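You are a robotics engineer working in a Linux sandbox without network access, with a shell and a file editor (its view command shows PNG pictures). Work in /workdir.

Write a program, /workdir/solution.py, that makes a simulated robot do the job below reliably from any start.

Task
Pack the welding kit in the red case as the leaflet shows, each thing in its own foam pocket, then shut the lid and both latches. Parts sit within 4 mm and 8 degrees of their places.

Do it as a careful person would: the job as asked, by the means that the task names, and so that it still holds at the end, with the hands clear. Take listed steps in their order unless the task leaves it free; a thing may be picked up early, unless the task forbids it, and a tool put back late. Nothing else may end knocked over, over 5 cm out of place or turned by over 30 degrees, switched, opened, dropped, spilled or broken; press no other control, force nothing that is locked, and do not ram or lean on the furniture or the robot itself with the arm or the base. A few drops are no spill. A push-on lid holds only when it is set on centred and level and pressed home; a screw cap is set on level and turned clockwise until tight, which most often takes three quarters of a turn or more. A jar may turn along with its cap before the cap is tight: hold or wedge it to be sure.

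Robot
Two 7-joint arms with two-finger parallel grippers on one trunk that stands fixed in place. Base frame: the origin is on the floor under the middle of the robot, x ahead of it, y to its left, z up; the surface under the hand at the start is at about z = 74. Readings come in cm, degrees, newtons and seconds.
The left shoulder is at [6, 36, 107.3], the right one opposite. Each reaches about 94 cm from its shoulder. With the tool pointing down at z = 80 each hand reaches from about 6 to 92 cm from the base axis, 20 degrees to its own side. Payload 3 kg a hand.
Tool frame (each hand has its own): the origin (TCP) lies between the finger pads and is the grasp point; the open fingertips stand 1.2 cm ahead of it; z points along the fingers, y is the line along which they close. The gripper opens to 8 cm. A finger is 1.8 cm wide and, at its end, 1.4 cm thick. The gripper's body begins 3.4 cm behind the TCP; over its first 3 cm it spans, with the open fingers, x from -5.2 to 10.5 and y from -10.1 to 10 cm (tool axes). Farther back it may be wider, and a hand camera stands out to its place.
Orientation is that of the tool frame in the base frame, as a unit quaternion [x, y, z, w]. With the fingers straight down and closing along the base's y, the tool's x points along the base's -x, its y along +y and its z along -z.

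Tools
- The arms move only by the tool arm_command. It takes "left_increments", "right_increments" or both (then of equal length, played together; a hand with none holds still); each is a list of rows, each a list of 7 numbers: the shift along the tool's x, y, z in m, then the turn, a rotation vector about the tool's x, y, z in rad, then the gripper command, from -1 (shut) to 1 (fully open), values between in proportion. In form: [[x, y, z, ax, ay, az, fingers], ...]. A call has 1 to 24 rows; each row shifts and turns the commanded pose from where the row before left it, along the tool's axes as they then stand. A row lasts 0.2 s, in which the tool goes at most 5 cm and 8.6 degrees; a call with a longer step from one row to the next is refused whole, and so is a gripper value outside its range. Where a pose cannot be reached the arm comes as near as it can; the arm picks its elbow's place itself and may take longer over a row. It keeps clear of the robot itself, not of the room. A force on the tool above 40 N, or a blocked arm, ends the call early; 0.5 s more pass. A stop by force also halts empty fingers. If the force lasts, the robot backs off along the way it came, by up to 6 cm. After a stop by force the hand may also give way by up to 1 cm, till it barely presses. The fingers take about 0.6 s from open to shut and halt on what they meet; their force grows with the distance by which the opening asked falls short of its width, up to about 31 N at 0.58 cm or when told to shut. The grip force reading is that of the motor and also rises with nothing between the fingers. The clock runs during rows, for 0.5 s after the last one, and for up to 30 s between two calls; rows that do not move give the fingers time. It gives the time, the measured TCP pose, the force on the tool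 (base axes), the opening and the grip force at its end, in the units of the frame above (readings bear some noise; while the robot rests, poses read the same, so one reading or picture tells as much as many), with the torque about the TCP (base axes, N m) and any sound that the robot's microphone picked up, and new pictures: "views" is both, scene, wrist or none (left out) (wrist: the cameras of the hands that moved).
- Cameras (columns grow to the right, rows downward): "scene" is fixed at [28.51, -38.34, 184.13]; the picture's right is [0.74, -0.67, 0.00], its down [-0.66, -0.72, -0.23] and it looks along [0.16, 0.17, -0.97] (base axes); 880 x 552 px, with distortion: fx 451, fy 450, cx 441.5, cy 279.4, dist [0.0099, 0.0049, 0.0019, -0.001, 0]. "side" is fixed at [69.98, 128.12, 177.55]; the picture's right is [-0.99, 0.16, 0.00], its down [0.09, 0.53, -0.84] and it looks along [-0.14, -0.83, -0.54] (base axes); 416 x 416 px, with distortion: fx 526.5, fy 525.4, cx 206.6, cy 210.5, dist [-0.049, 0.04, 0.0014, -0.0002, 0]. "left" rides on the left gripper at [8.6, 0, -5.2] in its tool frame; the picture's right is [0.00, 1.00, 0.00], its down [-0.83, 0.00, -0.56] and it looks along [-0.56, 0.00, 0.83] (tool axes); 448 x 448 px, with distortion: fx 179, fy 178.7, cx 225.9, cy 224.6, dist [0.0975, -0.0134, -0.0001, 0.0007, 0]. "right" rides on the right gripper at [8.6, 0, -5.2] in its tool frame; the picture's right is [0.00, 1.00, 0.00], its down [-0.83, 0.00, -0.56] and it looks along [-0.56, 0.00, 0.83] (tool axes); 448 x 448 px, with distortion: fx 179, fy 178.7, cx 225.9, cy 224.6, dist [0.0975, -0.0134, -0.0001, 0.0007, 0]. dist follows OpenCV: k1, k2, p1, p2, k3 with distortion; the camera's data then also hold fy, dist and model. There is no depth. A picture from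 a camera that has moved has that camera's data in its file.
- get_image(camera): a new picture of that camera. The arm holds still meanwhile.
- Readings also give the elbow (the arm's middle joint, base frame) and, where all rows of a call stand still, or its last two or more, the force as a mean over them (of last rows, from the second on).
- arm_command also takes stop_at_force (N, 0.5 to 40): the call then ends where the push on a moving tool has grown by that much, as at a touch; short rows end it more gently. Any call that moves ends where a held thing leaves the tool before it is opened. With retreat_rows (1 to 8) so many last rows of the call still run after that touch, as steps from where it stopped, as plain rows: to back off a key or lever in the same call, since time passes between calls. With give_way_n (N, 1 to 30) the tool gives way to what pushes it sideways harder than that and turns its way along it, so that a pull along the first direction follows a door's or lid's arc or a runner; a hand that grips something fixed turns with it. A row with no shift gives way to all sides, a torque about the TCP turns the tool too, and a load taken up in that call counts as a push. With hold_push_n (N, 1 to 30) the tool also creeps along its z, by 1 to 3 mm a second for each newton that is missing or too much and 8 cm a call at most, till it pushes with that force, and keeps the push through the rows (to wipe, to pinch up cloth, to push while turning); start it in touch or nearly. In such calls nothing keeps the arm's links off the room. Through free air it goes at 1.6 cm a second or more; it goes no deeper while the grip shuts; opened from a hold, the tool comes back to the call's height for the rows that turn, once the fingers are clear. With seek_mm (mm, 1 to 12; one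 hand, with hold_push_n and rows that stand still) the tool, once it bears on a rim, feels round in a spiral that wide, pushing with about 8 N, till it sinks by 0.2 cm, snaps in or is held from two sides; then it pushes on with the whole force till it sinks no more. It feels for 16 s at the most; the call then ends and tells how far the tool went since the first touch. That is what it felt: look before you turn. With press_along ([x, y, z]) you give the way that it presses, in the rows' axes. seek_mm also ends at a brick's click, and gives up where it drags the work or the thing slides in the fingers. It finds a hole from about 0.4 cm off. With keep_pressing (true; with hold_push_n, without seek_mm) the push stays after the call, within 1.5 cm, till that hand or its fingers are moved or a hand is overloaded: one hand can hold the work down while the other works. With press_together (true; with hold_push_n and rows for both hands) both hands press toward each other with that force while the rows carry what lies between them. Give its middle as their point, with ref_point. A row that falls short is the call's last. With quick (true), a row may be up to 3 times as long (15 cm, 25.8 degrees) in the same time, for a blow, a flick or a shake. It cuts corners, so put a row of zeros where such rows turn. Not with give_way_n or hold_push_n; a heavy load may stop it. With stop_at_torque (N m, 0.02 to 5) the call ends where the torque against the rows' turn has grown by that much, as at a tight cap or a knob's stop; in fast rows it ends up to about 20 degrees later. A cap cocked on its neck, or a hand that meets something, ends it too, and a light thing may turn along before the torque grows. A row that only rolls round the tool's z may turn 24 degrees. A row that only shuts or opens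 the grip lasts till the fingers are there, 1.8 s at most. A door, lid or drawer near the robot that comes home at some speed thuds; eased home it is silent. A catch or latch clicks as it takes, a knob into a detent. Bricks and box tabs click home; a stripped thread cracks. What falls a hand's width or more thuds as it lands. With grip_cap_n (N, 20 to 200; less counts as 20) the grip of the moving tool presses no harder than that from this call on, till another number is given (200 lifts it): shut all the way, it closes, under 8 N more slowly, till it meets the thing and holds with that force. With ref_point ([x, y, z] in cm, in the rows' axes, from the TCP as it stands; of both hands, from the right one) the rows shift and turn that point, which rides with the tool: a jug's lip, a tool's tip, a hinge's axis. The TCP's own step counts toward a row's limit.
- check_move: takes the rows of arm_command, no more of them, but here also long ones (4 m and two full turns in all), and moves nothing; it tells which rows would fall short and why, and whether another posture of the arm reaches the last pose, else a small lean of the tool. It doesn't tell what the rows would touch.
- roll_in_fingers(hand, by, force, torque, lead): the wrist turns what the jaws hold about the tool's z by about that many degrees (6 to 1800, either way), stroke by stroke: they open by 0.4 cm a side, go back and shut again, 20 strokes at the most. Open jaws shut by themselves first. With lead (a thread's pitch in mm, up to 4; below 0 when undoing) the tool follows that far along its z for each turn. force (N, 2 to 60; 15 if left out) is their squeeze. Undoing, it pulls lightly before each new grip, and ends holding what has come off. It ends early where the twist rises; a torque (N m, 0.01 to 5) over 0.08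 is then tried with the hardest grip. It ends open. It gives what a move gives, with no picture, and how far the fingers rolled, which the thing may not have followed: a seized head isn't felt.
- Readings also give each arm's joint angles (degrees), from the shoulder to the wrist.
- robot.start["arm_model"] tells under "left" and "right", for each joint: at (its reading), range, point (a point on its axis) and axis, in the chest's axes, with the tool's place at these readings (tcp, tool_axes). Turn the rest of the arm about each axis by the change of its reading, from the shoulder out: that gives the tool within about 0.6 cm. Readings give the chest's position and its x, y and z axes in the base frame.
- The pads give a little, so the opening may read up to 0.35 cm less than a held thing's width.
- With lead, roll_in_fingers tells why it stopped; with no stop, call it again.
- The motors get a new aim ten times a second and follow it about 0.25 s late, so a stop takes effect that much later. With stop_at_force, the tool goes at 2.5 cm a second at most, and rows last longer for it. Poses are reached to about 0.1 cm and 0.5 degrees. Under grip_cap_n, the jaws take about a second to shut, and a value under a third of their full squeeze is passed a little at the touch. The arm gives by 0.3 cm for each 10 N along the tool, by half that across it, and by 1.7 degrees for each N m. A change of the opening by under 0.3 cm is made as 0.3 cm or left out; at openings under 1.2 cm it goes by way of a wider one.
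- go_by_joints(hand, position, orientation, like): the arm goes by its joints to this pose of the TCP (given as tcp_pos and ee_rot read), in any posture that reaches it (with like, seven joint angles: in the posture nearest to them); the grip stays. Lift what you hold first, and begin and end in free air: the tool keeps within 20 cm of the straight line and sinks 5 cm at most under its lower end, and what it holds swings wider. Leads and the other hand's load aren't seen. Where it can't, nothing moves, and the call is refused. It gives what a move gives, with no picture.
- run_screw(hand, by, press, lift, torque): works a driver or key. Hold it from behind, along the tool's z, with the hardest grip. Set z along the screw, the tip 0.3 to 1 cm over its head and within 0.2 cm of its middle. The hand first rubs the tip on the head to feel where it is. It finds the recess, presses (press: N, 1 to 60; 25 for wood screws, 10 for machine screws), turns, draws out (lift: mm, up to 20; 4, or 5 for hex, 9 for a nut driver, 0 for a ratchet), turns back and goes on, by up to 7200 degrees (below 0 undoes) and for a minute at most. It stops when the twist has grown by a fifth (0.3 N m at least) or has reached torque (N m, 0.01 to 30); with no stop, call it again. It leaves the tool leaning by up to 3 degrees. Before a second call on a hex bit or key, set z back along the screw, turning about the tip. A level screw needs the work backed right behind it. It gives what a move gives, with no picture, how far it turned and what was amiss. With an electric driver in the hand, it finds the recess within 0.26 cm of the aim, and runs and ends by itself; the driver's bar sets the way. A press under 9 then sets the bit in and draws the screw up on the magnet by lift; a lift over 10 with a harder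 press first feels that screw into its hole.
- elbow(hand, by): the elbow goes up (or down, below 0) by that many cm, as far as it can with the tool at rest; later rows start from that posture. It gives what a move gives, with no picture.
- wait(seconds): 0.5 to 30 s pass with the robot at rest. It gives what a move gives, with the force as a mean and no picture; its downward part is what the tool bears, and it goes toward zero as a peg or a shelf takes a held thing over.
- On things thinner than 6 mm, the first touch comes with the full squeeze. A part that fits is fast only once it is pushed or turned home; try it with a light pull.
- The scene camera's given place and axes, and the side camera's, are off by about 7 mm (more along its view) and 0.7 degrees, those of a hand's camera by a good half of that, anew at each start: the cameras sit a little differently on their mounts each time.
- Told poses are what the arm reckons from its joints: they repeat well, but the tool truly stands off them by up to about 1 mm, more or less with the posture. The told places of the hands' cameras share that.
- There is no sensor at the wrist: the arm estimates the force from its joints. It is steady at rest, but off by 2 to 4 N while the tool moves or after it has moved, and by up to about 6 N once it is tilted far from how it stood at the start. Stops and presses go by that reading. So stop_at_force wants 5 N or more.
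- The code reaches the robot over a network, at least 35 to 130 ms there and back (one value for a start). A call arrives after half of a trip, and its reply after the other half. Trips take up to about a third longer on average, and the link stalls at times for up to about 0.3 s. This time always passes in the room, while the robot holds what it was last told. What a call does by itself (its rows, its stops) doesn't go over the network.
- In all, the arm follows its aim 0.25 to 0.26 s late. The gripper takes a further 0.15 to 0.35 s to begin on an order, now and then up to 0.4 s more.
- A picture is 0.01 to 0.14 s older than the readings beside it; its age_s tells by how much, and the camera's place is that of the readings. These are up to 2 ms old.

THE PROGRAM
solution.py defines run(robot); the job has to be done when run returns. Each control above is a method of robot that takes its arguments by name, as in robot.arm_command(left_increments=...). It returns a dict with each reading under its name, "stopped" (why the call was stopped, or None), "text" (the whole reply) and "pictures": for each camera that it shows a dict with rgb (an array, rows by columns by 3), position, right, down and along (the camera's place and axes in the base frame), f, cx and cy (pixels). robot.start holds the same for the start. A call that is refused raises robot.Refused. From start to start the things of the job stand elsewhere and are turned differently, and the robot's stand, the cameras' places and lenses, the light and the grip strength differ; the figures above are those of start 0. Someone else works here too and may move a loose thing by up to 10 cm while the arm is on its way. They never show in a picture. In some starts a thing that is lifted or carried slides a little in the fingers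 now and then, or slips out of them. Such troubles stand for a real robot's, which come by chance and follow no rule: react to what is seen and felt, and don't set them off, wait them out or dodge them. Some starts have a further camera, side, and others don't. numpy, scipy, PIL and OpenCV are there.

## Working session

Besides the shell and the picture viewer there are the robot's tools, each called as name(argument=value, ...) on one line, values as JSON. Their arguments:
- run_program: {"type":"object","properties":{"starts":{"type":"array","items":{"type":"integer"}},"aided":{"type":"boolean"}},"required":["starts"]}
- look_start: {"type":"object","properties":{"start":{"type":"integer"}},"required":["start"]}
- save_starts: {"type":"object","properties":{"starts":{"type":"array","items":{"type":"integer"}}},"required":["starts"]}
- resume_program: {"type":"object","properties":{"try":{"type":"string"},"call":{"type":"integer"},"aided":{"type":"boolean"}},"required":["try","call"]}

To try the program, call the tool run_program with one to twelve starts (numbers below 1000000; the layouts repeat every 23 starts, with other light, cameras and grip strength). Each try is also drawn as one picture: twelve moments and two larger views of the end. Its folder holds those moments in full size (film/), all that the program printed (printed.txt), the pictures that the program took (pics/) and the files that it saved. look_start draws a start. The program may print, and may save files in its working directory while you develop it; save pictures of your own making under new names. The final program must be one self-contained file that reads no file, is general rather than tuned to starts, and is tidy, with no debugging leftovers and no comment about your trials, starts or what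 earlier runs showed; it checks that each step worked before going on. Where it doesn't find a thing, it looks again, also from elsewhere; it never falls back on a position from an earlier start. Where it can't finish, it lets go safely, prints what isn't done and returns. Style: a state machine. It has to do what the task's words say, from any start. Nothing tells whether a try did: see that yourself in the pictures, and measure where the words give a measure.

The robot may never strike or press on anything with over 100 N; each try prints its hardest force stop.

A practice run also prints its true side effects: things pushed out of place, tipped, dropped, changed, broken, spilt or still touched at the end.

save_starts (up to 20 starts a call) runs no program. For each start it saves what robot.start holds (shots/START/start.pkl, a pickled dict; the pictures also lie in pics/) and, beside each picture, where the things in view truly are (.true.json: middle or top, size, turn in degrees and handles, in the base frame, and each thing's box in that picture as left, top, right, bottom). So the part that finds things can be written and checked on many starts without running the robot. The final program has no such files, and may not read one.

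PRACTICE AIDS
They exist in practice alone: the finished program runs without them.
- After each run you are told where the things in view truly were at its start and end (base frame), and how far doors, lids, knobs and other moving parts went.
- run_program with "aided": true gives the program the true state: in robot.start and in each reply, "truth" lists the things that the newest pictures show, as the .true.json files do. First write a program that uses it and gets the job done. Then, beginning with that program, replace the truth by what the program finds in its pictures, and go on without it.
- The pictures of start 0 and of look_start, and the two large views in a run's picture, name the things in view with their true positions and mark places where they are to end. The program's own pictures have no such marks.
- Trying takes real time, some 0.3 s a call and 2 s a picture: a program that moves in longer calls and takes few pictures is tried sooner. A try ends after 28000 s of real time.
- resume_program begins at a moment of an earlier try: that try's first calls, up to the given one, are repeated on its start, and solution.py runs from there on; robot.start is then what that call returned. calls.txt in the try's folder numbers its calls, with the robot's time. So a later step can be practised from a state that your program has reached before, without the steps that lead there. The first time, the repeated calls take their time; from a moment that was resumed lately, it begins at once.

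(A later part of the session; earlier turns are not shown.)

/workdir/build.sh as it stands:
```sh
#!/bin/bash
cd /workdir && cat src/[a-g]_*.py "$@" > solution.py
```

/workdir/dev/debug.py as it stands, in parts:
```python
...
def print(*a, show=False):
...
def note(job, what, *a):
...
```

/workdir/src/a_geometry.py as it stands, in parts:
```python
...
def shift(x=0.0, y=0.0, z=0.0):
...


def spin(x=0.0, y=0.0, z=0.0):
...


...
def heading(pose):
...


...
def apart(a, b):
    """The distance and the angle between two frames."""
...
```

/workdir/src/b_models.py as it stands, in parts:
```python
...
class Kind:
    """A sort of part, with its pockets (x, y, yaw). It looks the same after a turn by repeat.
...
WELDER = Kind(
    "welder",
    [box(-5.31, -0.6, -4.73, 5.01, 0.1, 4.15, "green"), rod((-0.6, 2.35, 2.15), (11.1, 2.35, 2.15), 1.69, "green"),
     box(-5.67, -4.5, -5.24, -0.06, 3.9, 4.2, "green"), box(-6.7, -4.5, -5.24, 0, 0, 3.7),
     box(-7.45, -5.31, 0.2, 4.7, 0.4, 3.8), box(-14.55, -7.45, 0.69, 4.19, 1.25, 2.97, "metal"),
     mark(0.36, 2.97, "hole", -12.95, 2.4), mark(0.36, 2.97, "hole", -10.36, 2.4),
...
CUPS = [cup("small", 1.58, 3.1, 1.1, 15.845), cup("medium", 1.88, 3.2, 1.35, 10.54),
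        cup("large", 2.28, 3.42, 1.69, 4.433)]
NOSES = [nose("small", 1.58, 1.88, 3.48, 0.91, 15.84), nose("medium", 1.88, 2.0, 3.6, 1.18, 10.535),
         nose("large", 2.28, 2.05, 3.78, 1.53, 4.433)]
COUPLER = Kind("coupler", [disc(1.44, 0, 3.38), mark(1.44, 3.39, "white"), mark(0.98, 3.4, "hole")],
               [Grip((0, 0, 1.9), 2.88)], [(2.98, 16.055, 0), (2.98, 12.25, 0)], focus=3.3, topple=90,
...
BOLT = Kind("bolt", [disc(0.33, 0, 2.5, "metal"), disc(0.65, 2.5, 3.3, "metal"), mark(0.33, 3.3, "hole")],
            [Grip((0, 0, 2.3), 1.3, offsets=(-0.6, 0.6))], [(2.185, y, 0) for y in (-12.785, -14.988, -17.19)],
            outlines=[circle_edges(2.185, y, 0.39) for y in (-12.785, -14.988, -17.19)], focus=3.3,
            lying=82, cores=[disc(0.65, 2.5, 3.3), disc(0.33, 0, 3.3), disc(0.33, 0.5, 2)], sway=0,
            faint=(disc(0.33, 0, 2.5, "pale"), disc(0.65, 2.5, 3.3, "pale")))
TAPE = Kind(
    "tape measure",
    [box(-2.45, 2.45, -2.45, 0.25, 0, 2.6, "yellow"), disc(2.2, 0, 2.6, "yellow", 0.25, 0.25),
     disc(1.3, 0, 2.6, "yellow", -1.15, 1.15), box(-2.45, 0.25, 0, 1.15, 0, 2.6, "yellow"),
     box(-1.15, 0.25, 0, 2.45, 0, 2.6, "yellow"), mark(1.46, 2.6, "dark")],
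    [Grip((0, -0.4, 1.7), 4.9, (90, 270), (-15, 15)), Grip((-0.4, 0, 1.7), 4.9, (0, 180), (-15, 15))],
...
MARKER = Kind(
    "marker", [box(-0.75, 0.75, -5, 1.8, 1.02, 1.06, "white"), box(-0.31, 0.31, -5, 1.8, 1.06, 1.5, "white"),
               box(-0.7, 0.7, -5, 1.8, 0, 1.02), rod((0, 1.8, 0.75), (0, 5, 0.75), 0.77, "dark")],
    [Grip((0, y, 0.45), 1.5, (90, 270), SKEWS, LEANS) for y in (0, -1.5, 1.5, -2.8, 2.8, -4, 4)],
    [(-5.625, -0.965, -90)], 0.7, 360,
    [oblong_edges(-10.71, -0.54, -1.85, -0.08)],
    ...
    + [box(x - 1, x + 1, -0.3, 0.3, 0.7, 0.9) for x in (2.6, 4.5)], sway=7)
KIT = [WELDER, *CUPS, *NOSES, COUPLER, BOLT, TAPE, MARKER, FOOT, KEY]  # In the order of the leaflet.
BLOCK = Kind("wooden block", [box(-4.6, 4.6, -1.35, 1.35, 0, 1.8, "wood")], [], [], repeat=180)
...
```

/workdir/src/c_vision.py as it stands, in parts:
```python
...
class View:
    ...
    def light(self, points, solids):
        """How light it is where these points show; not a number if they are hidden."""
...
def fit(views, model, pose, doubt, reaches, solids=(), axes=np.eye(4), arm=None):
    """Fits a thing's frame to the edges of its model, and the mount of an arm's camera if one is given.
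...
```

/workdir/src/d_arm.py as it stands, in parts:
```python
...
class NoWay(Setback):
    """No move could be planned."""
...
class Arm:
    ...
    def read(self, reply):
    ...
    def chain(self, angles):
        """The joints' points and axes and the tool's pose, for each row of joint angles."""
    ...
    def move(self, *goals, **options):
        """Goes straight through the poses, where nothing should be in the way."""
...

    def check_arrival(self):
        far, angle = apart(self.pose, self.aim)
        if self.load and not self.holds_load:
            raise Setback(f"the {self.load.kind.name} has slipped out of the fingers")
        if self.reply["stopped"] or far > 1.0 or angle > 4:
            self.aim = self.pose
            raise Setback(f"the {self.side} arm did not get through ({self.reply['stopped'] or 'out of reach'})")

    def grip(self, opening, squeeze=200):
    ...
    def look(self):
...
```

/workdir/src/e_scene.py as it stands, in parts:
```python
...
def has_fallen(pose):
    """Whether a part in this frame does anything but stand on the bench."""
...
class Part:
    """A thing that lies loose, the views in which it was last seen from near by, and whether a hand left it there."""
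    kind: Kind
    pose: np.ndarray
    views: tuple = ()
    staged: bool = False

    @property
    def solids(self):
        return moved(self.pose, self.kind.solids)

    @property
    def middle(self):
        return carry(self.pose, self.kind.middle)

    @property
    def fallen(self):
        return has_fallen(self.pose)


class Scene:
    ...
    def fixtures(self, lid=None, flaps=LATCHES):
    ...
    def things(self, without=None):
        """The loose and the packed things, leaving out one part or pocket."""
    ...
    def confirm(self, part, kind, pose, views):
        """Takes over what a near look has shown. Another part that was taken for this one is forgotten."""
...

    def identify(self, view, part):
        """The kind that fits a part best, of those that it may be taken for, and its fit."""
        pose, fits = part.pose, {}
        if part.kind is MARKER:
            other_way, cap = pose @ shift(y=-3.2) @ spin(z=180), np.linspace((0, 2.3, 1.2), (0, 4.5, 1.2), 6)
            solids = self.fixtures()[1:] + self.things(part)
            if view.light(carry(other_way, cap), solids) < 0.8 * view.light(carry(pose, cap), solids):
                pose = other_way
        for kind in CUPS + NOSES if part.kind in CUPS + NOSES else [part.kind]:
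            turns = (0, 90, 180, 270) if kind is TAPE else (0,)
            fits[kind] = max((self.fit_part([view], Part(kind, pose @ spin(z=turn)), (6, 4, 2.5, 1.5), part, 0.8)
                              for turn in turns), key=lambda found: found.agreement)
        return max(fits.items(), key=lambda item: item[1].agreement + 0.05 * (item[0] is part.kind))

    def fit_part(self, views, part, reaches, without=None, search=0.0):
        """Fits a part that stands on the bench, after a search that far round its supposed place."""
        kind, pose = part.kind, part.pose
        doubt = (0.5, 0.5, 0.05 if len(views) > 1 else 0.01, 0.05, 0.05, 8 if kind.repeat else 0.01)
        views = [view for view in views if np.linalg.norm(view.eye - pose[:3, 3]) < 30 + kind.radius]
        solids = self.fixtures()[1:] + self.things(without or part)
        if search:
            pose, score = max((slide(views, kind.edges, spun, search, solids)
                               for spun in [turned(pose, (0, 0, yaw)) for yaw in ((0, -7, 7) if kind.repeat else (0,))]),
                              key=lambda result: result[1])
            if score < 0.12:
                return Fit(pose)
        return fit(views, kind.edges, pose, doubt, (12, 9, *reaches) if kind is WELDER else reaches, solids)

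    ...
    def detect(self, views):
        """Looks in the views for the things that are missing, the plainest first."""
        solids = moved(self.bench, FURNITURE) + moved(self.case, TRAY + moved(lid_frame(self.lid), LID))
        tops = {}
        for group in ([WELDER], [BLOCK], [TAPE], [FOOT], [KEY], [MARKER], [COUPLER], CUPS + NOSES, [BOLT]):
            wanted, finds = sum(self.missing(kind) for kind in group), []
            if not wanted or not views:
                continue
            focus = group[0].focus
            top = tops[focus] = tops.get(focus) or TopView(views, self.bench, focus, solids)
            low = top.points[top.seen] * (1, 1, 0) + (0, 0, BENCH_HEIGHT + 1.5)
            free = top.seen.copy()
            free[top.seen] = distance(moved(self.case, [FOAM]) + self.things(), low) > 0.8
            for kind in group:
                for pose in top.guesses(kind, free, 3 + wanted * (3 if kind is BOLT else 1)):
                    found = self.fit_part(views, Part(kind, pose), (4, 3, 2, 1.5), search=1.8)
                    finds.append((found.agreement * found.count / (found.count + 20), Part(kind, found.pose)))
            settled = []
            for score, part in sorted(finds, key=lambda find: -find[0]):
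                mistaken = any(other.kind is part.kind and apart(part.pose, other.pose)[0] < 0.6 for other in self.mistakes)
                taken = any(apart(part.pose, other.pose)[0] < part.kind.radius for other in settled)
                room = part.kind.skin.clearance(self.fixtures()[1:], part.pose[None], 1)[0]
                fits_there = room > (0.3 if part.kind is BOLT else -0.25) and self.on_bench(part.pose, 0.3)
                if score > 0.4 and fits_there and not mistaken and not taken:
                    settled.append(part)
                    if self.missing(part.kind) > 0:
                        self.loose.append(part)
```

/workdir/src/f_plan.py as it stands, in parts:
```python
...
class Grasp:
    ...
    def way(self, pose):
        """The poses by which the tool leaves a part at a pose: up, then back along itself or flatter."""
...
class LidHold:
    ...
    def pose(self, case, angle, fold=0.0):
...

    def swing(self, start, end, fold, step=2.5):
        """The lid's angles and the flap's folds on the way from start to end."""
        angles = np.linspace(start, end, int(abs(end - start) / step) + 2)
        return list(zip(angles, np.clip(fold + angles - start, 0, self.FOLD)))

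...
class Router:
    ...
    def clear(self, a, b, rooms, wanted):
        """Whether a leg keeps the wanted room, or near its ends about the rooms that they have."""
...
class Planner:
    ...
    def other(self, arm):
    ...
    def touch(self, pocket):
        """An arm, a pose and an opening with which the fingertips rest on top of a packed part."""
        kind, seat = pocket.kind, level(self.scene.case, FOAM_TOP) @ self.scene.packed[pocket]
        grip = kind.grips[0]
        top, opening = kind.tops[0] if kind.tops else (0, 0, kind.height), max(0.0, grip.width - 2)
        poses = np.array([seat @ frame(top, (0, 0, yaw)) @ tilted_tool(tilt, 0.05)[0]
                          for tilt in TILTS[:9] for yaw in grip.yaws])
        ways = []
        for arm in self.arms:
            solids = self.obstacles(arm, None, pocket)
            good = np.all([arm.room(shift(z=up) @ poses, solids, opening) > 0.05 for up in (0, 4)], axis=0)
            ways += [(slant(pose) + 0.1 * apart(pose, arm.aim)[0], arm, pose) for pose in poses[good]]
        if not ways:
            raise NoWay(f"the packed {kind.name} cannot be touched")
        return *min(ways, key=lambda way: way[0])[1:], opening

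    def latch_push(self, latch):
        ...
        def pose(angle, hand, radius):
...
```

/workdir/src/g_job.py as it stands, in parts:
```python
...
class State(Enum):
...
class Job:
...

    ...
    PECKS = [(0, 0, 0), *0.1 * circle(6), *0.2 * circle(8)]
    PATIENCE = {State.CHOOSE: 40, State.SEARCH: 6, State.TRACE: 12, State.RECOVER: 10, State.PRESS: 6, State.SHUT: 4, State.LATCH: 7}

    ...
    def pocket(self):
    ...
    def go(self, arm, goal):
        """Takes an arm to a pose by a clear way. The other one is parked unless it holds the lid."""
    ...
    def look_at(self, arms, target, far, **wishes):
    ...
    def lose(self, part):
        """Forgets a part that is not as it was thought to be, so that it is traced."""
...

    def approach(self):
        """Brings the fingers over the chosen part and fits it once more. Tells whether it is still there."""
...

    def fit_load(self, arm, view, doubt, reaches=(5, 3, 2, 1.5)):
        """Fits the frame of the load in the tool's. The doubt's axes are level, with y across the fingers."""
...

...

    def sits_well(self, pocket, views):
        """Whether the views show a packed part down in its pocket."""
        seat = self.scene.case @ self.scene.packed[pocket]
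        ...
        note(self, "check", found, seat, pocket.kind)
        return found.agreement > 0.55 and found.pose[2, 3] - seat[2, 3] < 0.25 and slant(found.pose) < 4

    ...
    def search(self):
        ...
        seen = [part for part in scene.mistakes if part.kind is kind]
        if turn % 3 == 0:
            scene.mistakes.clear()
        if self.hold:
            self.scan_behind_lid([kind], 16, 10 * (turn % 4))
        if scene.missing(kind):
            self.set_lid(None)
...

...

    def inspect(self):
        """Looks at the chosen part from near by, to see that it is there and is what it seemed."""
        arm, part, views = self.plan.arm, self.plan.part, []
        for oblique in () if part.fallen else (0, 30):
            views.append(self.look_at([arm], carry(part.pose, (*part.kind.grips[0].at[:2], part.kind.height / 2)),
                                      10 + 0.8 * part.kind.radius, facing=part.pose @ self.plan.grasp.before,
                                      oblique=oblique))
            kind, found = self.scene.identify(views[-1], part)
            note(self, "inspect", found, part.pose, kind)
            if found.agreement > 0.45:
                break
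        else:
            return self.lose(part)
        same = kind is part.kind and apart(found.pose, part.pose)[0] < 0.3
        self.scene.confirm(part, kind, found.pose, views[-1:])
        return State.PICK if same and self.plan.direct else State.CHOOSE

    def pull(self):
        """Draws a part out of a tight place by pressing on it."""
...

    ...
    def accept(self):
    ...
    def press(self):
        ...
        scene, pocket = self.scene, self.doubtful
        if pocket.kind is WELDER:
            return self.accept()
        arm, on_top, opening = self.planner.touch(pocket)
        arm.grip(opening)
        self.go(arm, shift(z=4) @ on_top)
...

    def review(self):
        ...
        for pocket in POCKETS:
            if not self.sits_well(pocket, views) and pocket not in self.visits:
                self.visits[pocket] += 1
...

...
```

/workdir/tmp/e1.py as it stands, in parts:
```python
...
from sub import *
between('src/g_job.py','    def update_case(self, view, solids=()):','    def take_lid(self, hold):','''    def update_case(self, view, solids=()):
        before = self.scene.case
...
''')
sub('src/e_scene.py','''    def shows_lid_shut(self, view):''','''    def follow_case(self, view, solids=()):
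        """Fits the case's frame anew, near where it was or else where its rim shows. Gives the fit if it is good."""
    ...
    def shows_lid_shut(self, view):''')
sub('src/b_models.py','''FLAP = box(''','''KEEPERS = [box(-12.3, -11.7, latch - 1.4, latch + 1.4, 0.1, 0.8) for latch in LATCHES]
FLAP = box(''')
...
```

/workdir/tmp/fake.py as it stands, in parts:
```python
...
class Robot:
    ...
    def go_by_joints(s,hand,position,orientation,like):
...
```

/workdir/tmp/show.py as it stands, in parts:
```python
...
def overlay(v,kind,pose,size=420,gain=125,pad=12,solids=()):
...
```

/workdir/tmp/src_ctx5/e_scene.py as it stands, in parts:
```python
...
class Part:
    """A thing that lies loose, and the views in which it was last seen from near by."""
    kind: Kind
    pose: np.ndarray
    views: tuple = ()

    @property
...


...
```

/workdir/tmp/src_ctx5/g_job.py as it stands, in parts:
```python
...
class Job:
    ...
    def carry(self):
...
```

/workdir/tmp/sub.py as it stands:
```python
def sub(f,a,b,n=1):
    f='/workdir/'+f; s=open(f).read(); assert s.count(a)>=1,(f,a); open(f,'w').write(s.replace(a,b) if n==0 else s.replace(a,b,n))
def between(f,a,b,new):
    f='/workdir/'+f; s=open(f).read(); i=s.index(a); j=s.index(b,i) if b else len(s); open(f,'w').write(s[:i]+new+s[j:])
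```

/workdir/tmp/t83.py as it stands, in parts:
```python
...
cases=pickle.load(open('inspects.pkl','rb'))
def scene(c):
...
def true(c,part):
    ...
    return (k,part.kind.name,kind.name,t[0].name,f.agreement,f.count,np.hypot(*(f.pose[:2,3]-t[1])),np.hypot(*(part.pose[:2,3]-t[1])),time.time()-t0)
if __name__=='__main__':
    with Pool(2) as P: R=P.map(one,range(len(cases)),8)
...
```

```bash
cd /workdir/tmp && cat > t84.py <<'E'
from t83 import *
ims=[]
for k in (512,513,275,491,440):
    c=cases[k]; v=c['view']; v.image=v.image.astype(np.float32); sc,part=scene(c)
    print(true(c,part)[2], part.pose[:2,3], S.heading(part.pose))
    ims.append(overlay(v,part.kind,part.pose,260,pad=30,gain=150))
cv2.imwrite('o.png',np.hstack(ims))
E
python t84.py; grep -n -A14 "#111 inspect" ../runs/027_start65/debug.txt | cut -c1-170; grep -n -B12 "#111 inspect" ../runs/027_start65/debug.txt | cut -c1-170
```

```text
{'name': 'pipe marker', 'centre': [75.6, -25.5, 74.7], 'size': [1.5, 10.0, 1.5], 'yaw': 48.0, 'tilt': 0, 'foot_top_z': [74.0, 75.5]} [ 75.56 -25.81] 5.440706170679613
{'name': 'pipe marker', 'centre': [75.6, -25.5, 74.7], 'size': [1.5, 10.0, 1.5], 'yaw': 48.0, 'tilt': 0, 'foot_top_z': [74.0, 75.5]} [ 75.56 -25.81] 5.440706170679613
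{'name': 'blue stand foot', 'centre': [57.3, 20.3, 75.1], 'size': [8.0, 2.0, 2.2], 'yaw': -45.0, 'tilt': 0, 'foot_top_z': [74.0, 76.2]} [58.43 19.01] 134.99999999999963
{'name': 'blue stand foot', 'centre': [56.3, 27.5, 75.1], 'size': [8.0, 2.0, 2.2], 'yaw': -94.0, 'tilt': 0, 'foot_top_z': [74.0, 76.2]} [56.52 28.97] 89.9999999999997
{'name': 'small cup die', 'centre': [75.8, -10.5, 75.5], 'size': [3.2, 3.2, 3.1], 'yaw': -20.0, 'tilt': 0, 'foot_top_z': [74.0, 77.1]} [ 75.7  -10.53] -0.05099804458736548
231:   #111 inspect 0.19 n45 d[ 0.19 -3.18 -0.  ] r[   0.    -0.  -173.1] z74.02 t0
232-   #112 inspect 0.23 n61 d[-0.34  0.15  0.  ] r[ 0.   0.  11.1] z74.02 t0
233-[1211s cpu156 call577] CHOOSE 
234-[1211s cpu156 call577] TRACE 
235-[1243s cpu161 call593] CHOOSE woodenblo(-11,39,0) standfoot(17,40,-5) key(19,-34,28) standfoot(16,34,0)
236-[1243s cpu164 call593] SEARCH 
237-   #121 case 1.00 n259 d[ 0.06 -0.08 -0.02] r[0.  0.  0.1] z76.18 t0
238-   #138 case 1.00 n248 d[ 0.   -0.02  0.01] r[-0. -0. -0.] z76.19 t0
239-   #142 case 0.99 n145 d[0.02 0.05 0.02] r[-0. -0.  0.] z76.21 t0
240-[1586s cpu187 call747] CHOOSE woodenblo(-11,39,0) standfoot(17,40,-5) key(19,-34,28) standfoot(16,34,0)
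241-[1586s cpu187 call747] TRACE 
242-   #153 guess 0.87 n304 d[ 0.06  0.22 -3.12] r[-1.  -0.5 47.3] z73.88 t1
243-   #153 traced 0.86 n421 d[ 0.03  0.23 -3.09] r[-0.5 -0.  47.6] z73.91 t1
244-[1638s cpu207 call769] CHOOSE woodenblo(-11,39,0) standfoot(17,40,-5) key(19,-34,28) standfoot(16,34,0) marker(24,-12,48)
245-[1638s cpu208 call769] INSPECT marker [ 24.1 -11.5] right yaw158 slant22 skew20 open3.6 lid12.0  
219-[1129s cpu140 call541] CHOOSE 
220-   #108 case 0.99 n140 d[-0.04  0.03  0.02] r[-0.   0.  -0.1] z76.21 t0
221-[1167s cpu146 call556] INSPECT marker [ 23.9 -11. ] right yaw154 slant28 skew58 open7.5 lid12.0  
222-   #109 inspect 0.85 n55 d[ 0.14 -0.79  0.  ] r[-0.  -0.  -0.9] z74.00 t0
223-[1177s cpu146 call561] CHOOSE woodenblo(-11,39,0) standfoot(17,40,-5) key(19,-34,28) marker(24,-12,5) standfoot(16,34,0)
224-[1177s cpu149 call561] PICK marker [ 24.1 -11.8] right yaw153 slant28 skew58 open7.5 lid12.0  
225-   #110 hover 0.78 n111 d[-0.    0.03  0.02] r[0.  0.  0.1] z74.02 t0
226-   #110 last 0.76 n56 d[-0.01  0.05  0.  ] r[-0.   0.   0.4] z74.02 t0
227-PICK: the fingers closed to 0.0 cm on the marker
228-[1196s cpu151 call569] RECOVER 
229-[1196s cpu151 call570] CHOOSE woodenblo(-11,39,0) standfoot(17,40,-5) key(19,-34,28) marker(24,-12,5) standfoot(16,34,0)
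230-[1196s cpu154 call570] INSPECT marker [ 24.1 -11.8] right yaw153 slant28 skew58 open7.5 lid12.0  
231:   #111 inspect 0.19 n45 d[ 0.19 -3.18 -0.  ] r[   0.    -0.  -173.1] z74.02 t0
```

View /workdir/tmp/o.png

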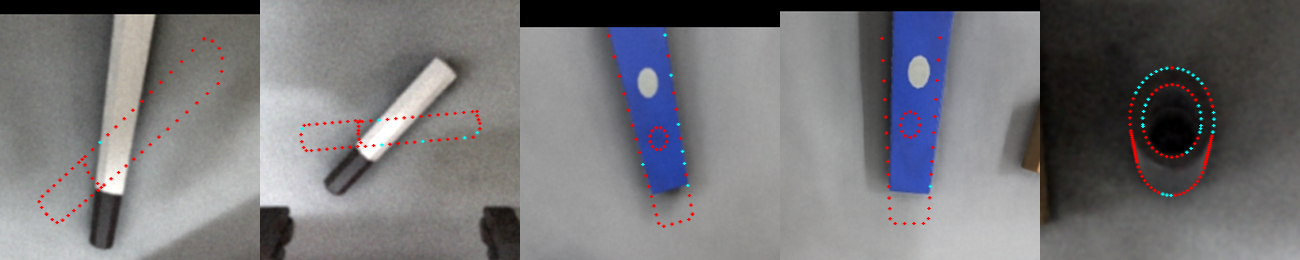

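```bash
cd /workdir/tmp && cat > ed1.py <<'E'
from sub import *
sub('src/b_models.py','COUPLER = Kind(','DIES = CUPS + NOSES\nCOUPLER = Kind(')
sub('src/b_models.py','KIT = [WELDER, *CUPS, *NOSES,','KIT = [WELDER, *DIES,')
between('src/e_scene.py','    def identify(','    def fit_part(','''    def identify(self, views, part):
        """The kind that fits a part best, of those that it may be taken for, and its fit."""
        poses = [part.pose @ spin(z=turn) for turn in ((0, 90, 180, 270) if part.kind is TAPE else (0,))]
        poses += [part.pose @ shift(y=-3.2) @ spin(z=180), part.pose @ spin(z=180)] if part.kind is MARKER else []
        fits = []
        for search, reaches in ((0.8, (6, 4, 2.5, 1.5)), (0, (2, 1.5)), (2, (3, 2, 1.5))):
            if not any(found.agreement > 0.8 for _, found in fits):
                fits += [(kind, self.fit_part(views, Part(kind, pose), reaches, part, search))
                         for kind in (DIES if part.kind in DIES else [part.kind]) for pose in poses]
        return max(fits, key=lambda item: item[1].agreement + 0.05 * (item[0] is part.kind))

''')
sub('src/e_scene.py','CUPS + NOSES, [BOLT]','DIES, [BOLT]')
sub('src/e_scene.py','''                mistaken = any(other.kind is part.kind and apart(part.pose, other.pose)[0] < 0.6 for other in self.mistakes)
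''','''                mistaken = any(part.resembles(other) for other in self.mistakes)
''')
sub('src/e_scene.py','''    @property
    def fallen(self):
        return has_fallen(self.pose)
''','''    @property
    def fallen(self):
        return has_fallen(self.pose)

    def resembles(self, other):
        far, angle = apart(self.pose, other.pose)
        return self.kind is other.kind and far < 0.6 and (angle < 10 or not self.kind.repeat)
''')
sub('src/e_scene.py','''    """A thing that lies loose, the views in which it was last seen from near by, and whether a hand left it there."""
''','''    """A thing that lies loose, and the views in which it was last seen from near by.

    It is staged if a hand left it there, and elusive if it did not show from where the fingers hover over it.
    """
''')
sub('src/e_scene.py','''    staged: bool = False
''','''    staged: bool = False
    elusive: bool = False
''')
between('src/d_arm.py','    def swing(','    def check_arrival','''    def glide(self, pose, angles):
        """Goes slowly, in rows, along the way that the joints would take to a pose in a posture."""
        self.move(*self.chain(np.linspace(self.angles, angles, 5))[2][1:-1], pose, step=1.6, turn=5)

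    def swing(self, pose, angles):
        """Goes to a pose in a posture: by the joints, unless there is a load or the robot refuses that."""
        if self.load:
            self.glide(pose, angles)
            if np.abs(self.angles - angles).max() < 4:
                return
        try:
            self.read(self.robot.go_by_joints(hand=self.side, position=pose[:3, 3].tolist(), like=angles.tolist(),
                                              orientation=Rotation.from_matrix(pose[:3, :3]).as_quat().tolist()))
            self.aim = pose
        except self.robot.Refused:
            self.glide(pose, angles)
        self.check_arrival()

''')
between('src/g_job.py','    def approach(','    def fit_load(','''    def hover(self):
        self.plan.arm.grip(self.plan.opening)
        self.go(self.plan.arm, self.plan.grasp.way(self.plan.part.pose)[2])

    def near_views(self):
        """More and more views of the chosen part: from above, aslant, or else from where the fingers hover."""
        arm, part, views = self.plan.arm, self.plan.part, []
        for oblique in (0, 30):
            with suppress(NoWay):
                views.append(self.look_at([arm], carry(part.pose, (*part.kind.grips[0].at[:2], part.kind.height / 2)),
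                                          10 + 0.8 * part.kind.radius, facing=part.pose @ self.plan.grasp.before,
                                          oblique=oblique))
                yield views
        if not views:
            self.hover()
            yield [arm.look()]

    def approach(self):
        """Brings the fingers over the chosen part and fits it once more. Tells whether it is still there."""
        arm, part = self.plan.arm, self.plan.part
        self.hover()
        views, part.views = [view for view in part.views if view.arm is arm], ()
        if part.fallen or part.elusive:
            part.elusive = False
            return True
        views.append(arm.look())
        found = self.scene.fit_part(views, part, (4, 2.5, 1.5, 1.5))
        note(self, "hover", found, part.pose, part.kind)
        last = self.scene.fit_part(views[-1:], Part(part.kind, found.pose), (1.5,), part)
        note(self, "last", last, found.pose, part.kind)
        part.elusive = last.count > 15 and last.agreement < 0.35 or apart(found.pose, part.pose)[0] > 0.6
        if not part.elusive:
            part.pose = found.pose
        return not part.elusive

''')
between('src/g_job.py','    def inspect(','    def pull(','''    def inspect(self):
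        """Looks at the chosen part from near by, to see that it is there and is what it seemed."""
        part = self.plan.part
        if part.fallen:
            return self.lose(part)
        for views in self.near_views():
            kind, found = self.scene.identify(views, part)
            note(self, "inspect", found, part.pose, kind)
            if found.agreement > 0.6:
                break
        if found.agreement <= (0.45 if kind is part.kind else 0.6):
            return self.lose(part)
        same = kind is part.kind and apart(found.pose, part.pose)[0] < 0.3
        part.elusive &= same
        self.scene.confirm(part, kind, found.pose, views)
        return State.PICK if same and self.plan.direct else State.CHOOSE

''')
sub('src/g_job.py','''        if turn % 3 == 0:
            scene.mistakes.clear()
''','''        if turn % 3 == 0:
            scene.mistakes.clear()
        if turn % 2 == 0 and kind in DIES:
            scene.loose = [part for part in scene.loose if part.kind not in DIES or part.staged]
''')
sub('src/g_job.py','''    def sits_well(self, pocket, views):
        """Whether the views show a packed part down in its pocket."""''','''    def sits_well(self, pocket, views, bar=0.7):
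        """Whether the views show a packed part down in its pocket, with an agreement over the bar."""''')
sub('src/g_job.py','found.agreement > 0.55 and found.pose[2, 3]','found.agreement > bar and found.pose[2, 3]')
sub('src/g_job.py','not self.sits_well(pocket, views) and','not self.sits_well(pocket, views, 0.55) and')
sub('src/g_job.py','State.PRESS: 6, ','')
sub('src/g_job.py','''        if pocket.kind is WELDER:
            return self.accept()
        arm, on_top, opening = self.planner.touch(pocket)
''','''        touch = pocket.kind is not WELDER and self.planner.touch(pocket)
        if not touch:
            return self.accept()
        arm, on_top, opening = touch
''')
sub('src/f_plan.py','''        if not ways:
            raise NoWay(f"the packed {kind.name} cannot be touched")
        return *min(ways, key=lambda way: way[0])[1:], opening
''','''        return (*min(ways, key=lambda way: way[0])[1:], opening) if ways else None
''')
sub('src/f_plan.py','with which the fingertips rest on top of a packed part."""','with which the fingertips rest on top of a packed part, if there are any."""')
E
python ed1.py && cd .. && ./build.sh dev/debug.py && cd tmp && time python t83.py new.pkl
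```

```text
14 start24 118 bolt >  | true  0.30 n67 err25.00 prior24.44
15 start24 119 bolt >  | true  0.45 n68 err26.23 prior24.44
29 start25 96 marker >  | true  0.81 n41 err3.26 prior0.14
53 start27 138 marker >  | true  1.00 n29 err3.21 prior0.29
69 start29 89 bolt >  | true  0.33 n53 err27.41 prior27.44
70 start29 90 bolt >  | true  0.47 n37 err26.93 prior27.44
86 start31 108 marker >  | true  1.00 n25 err3.17 prior0.03
132 start34 127 marker >  | true  0.94 n32 err3.17 prior0.04
153 start39 119 marker >  | true  1.00 n32 err3.15 prior0.02
176 start40 140 bolt >  | true  0.39 n67 err0.77 prior1.65
177 start40 141 bolt >  | true  0.34 n87 err0.83 prior1.65
183 start40 184 marker >  | true  1.00 n28 err3.15 prior0.09
227 start44 103 marker >  | true  1.00 n26 err3.15 prior0.12
272 start46 106 marker >  | true  0.26 n59 err5.73 prior6.92
273 start46 107 marker >  | true  0.26 n62 err5.16 prior6.92
295 start47 100 marker >  | true  0.90 n36 err3.17 prior0.05
302 start49 36 stand foo >  | true  0.00 n0 err8.50 prior8.74
303 start49 37 stand foo >  | true  0.00 n0 err8.49 prior8.74
320 start49 121 marker >  | true  1.00 n23 err3.14 prior0.06
342 start51 103 marker >  | true  1.00 n27 err3.16 prior0.10
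349 start53 36 key >  | true  0.01 n86 errnan priornan
350 start53 37 key >  | true  0.02 n77 errnan priornan
440 start59 30 small cup > medium no | true small cup 0.48 n82 err0.05 prior0.10
442 start59 33 welder >  | true  0.24 n192 err4.67 prior5.29
443 start59 34 welder >  | true  0.28 n190 err4.16 prior5.29
453 start60 67 small cup >  | true  0.00 n0 err7.09 prior7.07
454 start60 68 small cup >  | true  0.00 n0 err7.76 prior7.07
468 start60 159 marker >  | true  1.00 n27 err3.12 prior0.07
490 start61 111 marker >  | true  1.00 n26 err3.18 prior0.07
512 start65 111 marker >  | true  0.19 n45 err3.49 prior0.31
513 start65 112 marker >  | true  0.26 n61 err3.56 prior0.31
514 start65 154 marker >  | true  1.00 n27 err3.23 prior0.07
515 start65 159 marker >  | true  1.00 n28 err3.15 prior0.02
537 start66 114 marker >  | true  1.00 n24 err3.25 prior0.05
time 0.3071503026648502
welder 25 [0.71 0.77 0.8  0.83]
small cup die 26 [0.94 0.99 1.   1.  ]
medium cup die 33 [0.71 0.73 0.97 1.  ]
large cup die 28 [0.84 0.92 0.96 0.99]
small nose die 24 [0.97 0.98 1.   1.  ]
medium nose die 25 [0.65 0.71 0.91 0.96]
large nose die 25 [0.61 0.64 0.74 0.9 ]
coupler 55 [0.83 0.86 0.89 0.94]
bolt 77 [0.7  0.83 0.87 0.92]
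tape measure 28 [0.87 0.88 0.9  0.93]
marker 48 [0.7  0.71 0.72 0.74]
stand foot 76 [0.64 0.91 0.98 1.  ]
real	1m24.791s
user	2m45.825s
sys	0m0.825s
```

```bash
cd /workdir/tmp && cat > ed2.py <<'E'
from sub import *
between('src/e_scene.py','    def identify(','    def fit_part(','''    def identify(self, views, part):
        """The kind that fits a part best, of those that it may be taken for, and its fit."""
        poses = [part.pose @ spin(z=turn) for turn in ((0, 90, 180, 270) if part.kind is TAPE else (0,))]
        if part.kind is MARKER:
            other_way, cap = part.pose @ shift(y=-3.2) @ spin(z=180), np.linspace((0, 2.3, 1.2), (0, 4.5, 1.2), 6)
            solids = self.fixtures()[1:] + self.things(part)
            if views[-1].light(carry(other_way, cap), solids) < 0.8 * views[-1].light(carry(part.pose, cap), solids):
                poses = [other_way]
        fits = []
        for search, reaches in ((0.8, (6, 4, 2.5, 1.5)), (0, (2, 1.5)), (2, (3, 2, 1.5))):
            if not any(found.agreement > 0.68 for _, found in fits):
                fits += [(kind, self.fit_part(views, Part(kind, pose), reaches, part, search))
                         for kind in (DIES if part.kind in DIES else [part.kind]) for pose in poses]
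        return max(fits, key=lambda item: item[1].agreement + 0.05 * (item[0] is part.kind))

''')
E
python ed2.py && cd .. && ./build.sh dev/debug.py && cd tmp && cat > t85.py <<'E'
from t83 import *
import dataclasses
def either(k):
    return dataclasses.replace(k,solids=[dataclasses.replace(s,colour='metal') if s.colour=='dark' else s for s in k.solids])
def faint(k):
    k2=dataclasses.replace(k); e=k.edges; k2.edges=lambda eye: e(eye,True); return k2
VAR={'dark':{k:k for k in S.DIES},'either':{k:either(k) for k in S.DIES}}
def one(k):
    c=cases[k]; v=c['view']; v.image=v.image.astype(np.float32); sc,part=scene(c); t=true(c,part)
    if part.kind not in S.DIES or np.hypot(*(part.pose[:2,3]-t[1]))>1: return None
    out={}
    for nm,var in VAR.items():
        r={kind:max((sc.fit_part([v],S.Part(var[kind],part.pose),re,part,se) for se,re in ((0.8,(6,4,2.5,1.5)),(0,(2,1.5)))),key=lambda f:f.agreement) for kind in S.DIES}
        f=r.pop(t[0]); out[nm]=(f.agreement,max(x.agreement for x in r.values()),np.hypot(*(f.pose[:2,3]-t[1])))
    return k,out
if __name__=='__main__':
    with Pool(2) as P: R=[r for r in P.map(one,range(len(cases)),8) if r]
    for nm in VAR:
        a=np.array([r[1][nm] for r in R]); print(nm,'true',np.percentile(a[:,0],[0,2,10,50]).round(2),'wrong',np.percentile(a[:,1],[50,90,98,100]).round(2),'margin',np.percentile(a[:,0]-a[:,1],[0,1,2,10,50]).round(2),'err',a[:,2].max())
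    print([r for r in R if r[0]==440])
E
time python t85.py
```

```text
dark true [0.36 0.64 0.82 0.99] wrong [0.45 0.59 0.82 0.89] margin [-0.12  0.06  0.1   0.3   0.52] err 0.44443203041687945
either true [0.51 0.66 0.82 0.99] wrong [0.47 0.6  0.79 0.89] margin [-0.05  0.08  0.11  0.25  0.5 ] err 0.17064300282506298
[(440, {'dark': (np.float64(0.36055542928018725), np.float64(0.4801341360202539), np.float64(0.44443203041687945)), 'either': (np.float64(0.5149862586443111), np.float64(0.5632400091014266), np.float64(0.13337877246560473))})]
real	1m52.312s
user	3m37.973s
sys	0m1.474s
```

```bash
cd /workdir/tmp && cat > ed3.py <<'E'
from sub import *
sub('src/e_scene.py','''        return max(fits, key=lambda item: item[1].agreement + 0.05 * (item[0] is part.kind))
''','''        kind, found = max(fits, key=lambda item: item[1].agreement + 0.05 * (item[0] is part.kind))
        return kind if found.agreement > 0.6 else part.kind, found
''')
sub('src/e_scene.py','''"""The kind that fits a part best, of those that it may be taken for, and its fit."""''','''"""A part's kind, which is changed only if another one clearly fits better, and its best fit."""''')
sub('src/g_job.py','''        if found.agreement <= (0.45 if kind is part.kind else 0.6):
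''','''        if found.agreement < 0.45:
''')
E
python ed3.py && cd .. && ./build.sh dev/debug.py && cd tmp && time python t83.py new.pkl; cat allfake.sh; sed -n 1,60p fake.py
```

```text
14 start24 118 bolt >  | true  0.30 n67 err25.00 prior24.44
15 start24 119 bolt >  | true  0.45 n68 err26.23 prior24.44
69 start29 89 bolt >  | true  0.33 n53 err27.41 prior27.44
70 start29 90 bolt >  | true  0.47 n37 err26.93 prior27.44
176 start40 140 bolt >  | true  0.39 n67 err0.77 prior1.65
177 start40 141 bolt >  | true  0.34 n87 err0.83 prior1.65
272 start46 106 marker >  | true  0.16 n59 err6.52 prior6.92
273 start46 107 marker >  | true  0.20 n62 err5.29 prior6.92
302 start49 36 stand foo >  | true  0.00 n0 err8.50 prior8.74
303 start49 37 stand foo >  | true  0.00 n0 err8.49 prior8.74
349 start53 36 key >  | true  0.01 n86 errnan priornan
350 start53 37 key >  | true  0.02 n77 errnan priornan
440 start59 30 small cup >  | true  0.48 n82 err0.05 prior0.10
442 start59 33 welder >  | true  0.24 n192 err4.67 prior5.29
443 start59 34 welder >  | true  0.28 n190 err4.16 prior5.29
453 start60 67 small cup >  | true  0.00 n0 err7.09 prior7.07
454 start60 68 small cup >  | true  0.00 n0 err7.76 prior7.07
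512 start65 111 marker >  | true  0.19 n45 err3.49 prior0.31
513 start65 112 marker >  | true  0.23 n61 err0.42 prior0.31
time 0.25867962528729394
welder 25 [0.71 0.76 0.8  0.83]
small cup die 27 [0.48 0.95 1.   1.  ]
medium cup die 33 [0.71 0.72 0.97 1.  ]
large cup die 28 [0.84 0.92 0.96 0.99]
small nose die 24 [0.97 0.98 1.   1.  ]
medium nose die 25 [0.65 0.71 0.91 0.96]
large nose die 25 [0.61 0.64 0.74 0.9 ]
coupler 55 [0.83 0.86 0.89 0.94]
bolt 77 [0.7  0.83 0.87 0.92]
tape measure 28 [0.87 0.88 0.9  0.93]
marker 63 [0.69 0.71 0.72 0.75]
stand foot 76 [0.64 0.91 0.98 1.  ]
cd /workdir/tmp; rm -f fk_*.txt; echo $@ | tr ' ' '\n' | OMP_NUM_THREADS=1 xargs -P2 -I{} sh -c 'timeout 900 python3 fake.py {} $SEED > fk_{}.txt 2>&1'; for k in $@; do tail -n 8 fk_$k.txt; done
"""kinematic fake robot; vision is replaced by the truth"""
import sys,os; sys.path.insert(0,'/workdir/tmp')
k=int(sys.argv[1]); seed=int(sys.argv[2]) if len(sys.argv)>2 else 0
os.makedirs(f'/workdir/tmp/fake/{k}',exist_ok=True); os.chdir(f'/workdir/tmp/fake/{k}')
from feas import *
from scipy.spatial.transform import Rotation as Ro
W,karms,_=setup(k,seed); K={a.side:a for a in karms}; W.held={}
TR=[]
class Robot:
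    class Refused(Exception): pass
    def __init__(s): s.start=pickle.load(open(f'/workdir/shots/{k}/start.pkl','rb')); s.t=0; s.sw=0
    def reply(s,text=''):
        r=dict(stopped=None,text=text,time=s.t,pictures={})
        for n,a in K.items():
            r.update({n+'_tcp_pos':a.pose[:3,3],n+'_ee_rot':Ro.from_matrix(a.pose[:3,:3]).as_quat(),n+'_width':a.width,n+'_contact_force':[0,0,0],n+'_joint angles':a.angles})
        return r
    def arm_command(s,grip_cap_n=None,**kw):
        n='left' if 'left_increments' in kw else 'right'; a=K[n]; rows=kw[n+'_increments']; text=''
        for r in rows:
            assert np.linalg.norm(r[:3])<=.05 and np.degrees(np.linalg.norm(r[3:6]))<8.6
            a.pose=a.pose@S.frame(np.array(r[:3])*100,np.degrees(r[3:6])); s.t+=.2
            if n in W.held: TR.append((id(W.held[n][0]),*S.carry(S.inverse(W.case),(a.pose@W.held[n][1])[:3,3])))
        s.t+=.6; op=(rows[-1][6]+1)*4
        if any(any(r[:6]) for r in rows):
            an,ok=a.postures([a.pose]); a.angles=an[0]
            if not ok[0]: S.print('  !! out of reach',n,an[0].round())
        if grip_cap_n:
            if op>0.01:
                if n in W.held:
                    p,rel=W.held.pop(n); p.pose=a.pose@rel
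                    if p.pose[2,3]<74.3: p.pose[2,3]=74; W.loose.append(p)
                a.width=op
            elif grip_cap_n==20: a.width=3.0
            elif a.pose[2,3]<79:
                pl=job.plan; p=min(W.loose,key=lambda p:S.apart(p.pose,pl.part.pose)[0]); W.loose.remove(p); W.held[n]=(p,S.inverse(pl.grasp.after)); a.width=pl.grasp.width-.1
            else: a.width=0
        if job.resume is S.State.LATCH: text='heard: click'
        return s.reply(text)
    def go_by_joints(s,hand,position,orientation,like):
        a=K[hand]; P=a.chain(np.linspace(a.angles,like,20))[2][:,:3,3]; lo=min(a.pose[2,3],position[2])
        d=S.unit(P[-1]-P[0]); off=np.linalg.norm((P-P[0])-np.clip((P-P[0])@d,0,np.linalg.norm(P[-1]-P[0]))[:,None]*d,axis=1).max()
        if off>20 or P[:,2].min()<lo-5: S.print('  !! would refuse',off,lo-P[:,2].min())
        a.pose=S.frame(position,Ro.from_quat(orientation).as_rotvec(degrees=True)); a.angles=np.array(like); s.t+=3; s.sw+=1
        return s.reply()
class V:
    def __init__(s,arm): s.arm=arm; s.eye=S.carry(arm.pose,S.CAMERA_AT)
S.Arm.look=lambda s: V(s)
S.spot_case=lambda v: W.case
S.Scene.fit_case=S.Scene.fit_full_case=lambda s,*a,**kw: S.Fit(W.case,1,100)
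def near(p): return min([q for q in W.loose if q.kind is p.kind],key=lambda q:S.apart(p.pose,q.pose)[0])
def fit_part(s,views,p,*a,**kw):
    if getattr(p,'pulled',0): near(p).pose=p.pose
    return S.Fit(near(p).pose.copy(),1,100)
S.Scene.fit_part=fit_part
S.Scene.identify=lambda s,v,p:(p.kind,fit_part(s,v,p))
S.Scene.fit_packed=lambda s,v,po:S.Fit(s.case@s.packed[po],1,100)
S.Scene.suspects=lambda *a:[]
S.Scene.shows_lid_shut=lambda s,v:False
def detect(s,views):
    for p in W.loose:
real	1m11.995s
user	2m19.276s
sys	0m1.103s
```

```bash
cd /workdir/tmp && time bash allfake.sh 13 7 | cut -c1-200
```

```text
L13 t1664 cpu107 swings252 lid4 set5 The kit is packed, the lid shut and both latches closed.
      !! out of reach right [ 37.  -0.  -0. 171.   0.   9.  36.]
      !! out of reach right [ 37.  -8.  -0. 173.   0.  16.  37.]
L7 t1731 cpu146 swings272 lid5 set4 The kit is packed, the lid shut and both latches closed.
       no look (24, -16) no camera gets a view of that place
      !! out of reach right [ 13.  32.   4. 117.  95.  10. 125.]
      !! out of reach right [ 12.  30.   3. 120.  98.  11. 119.]
      !! out of reach right [ 19.  16.  -0. 133. 104.   9. 122.]
real	2m34.274s
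user	4m5.437s
sys	0m8.871s
```

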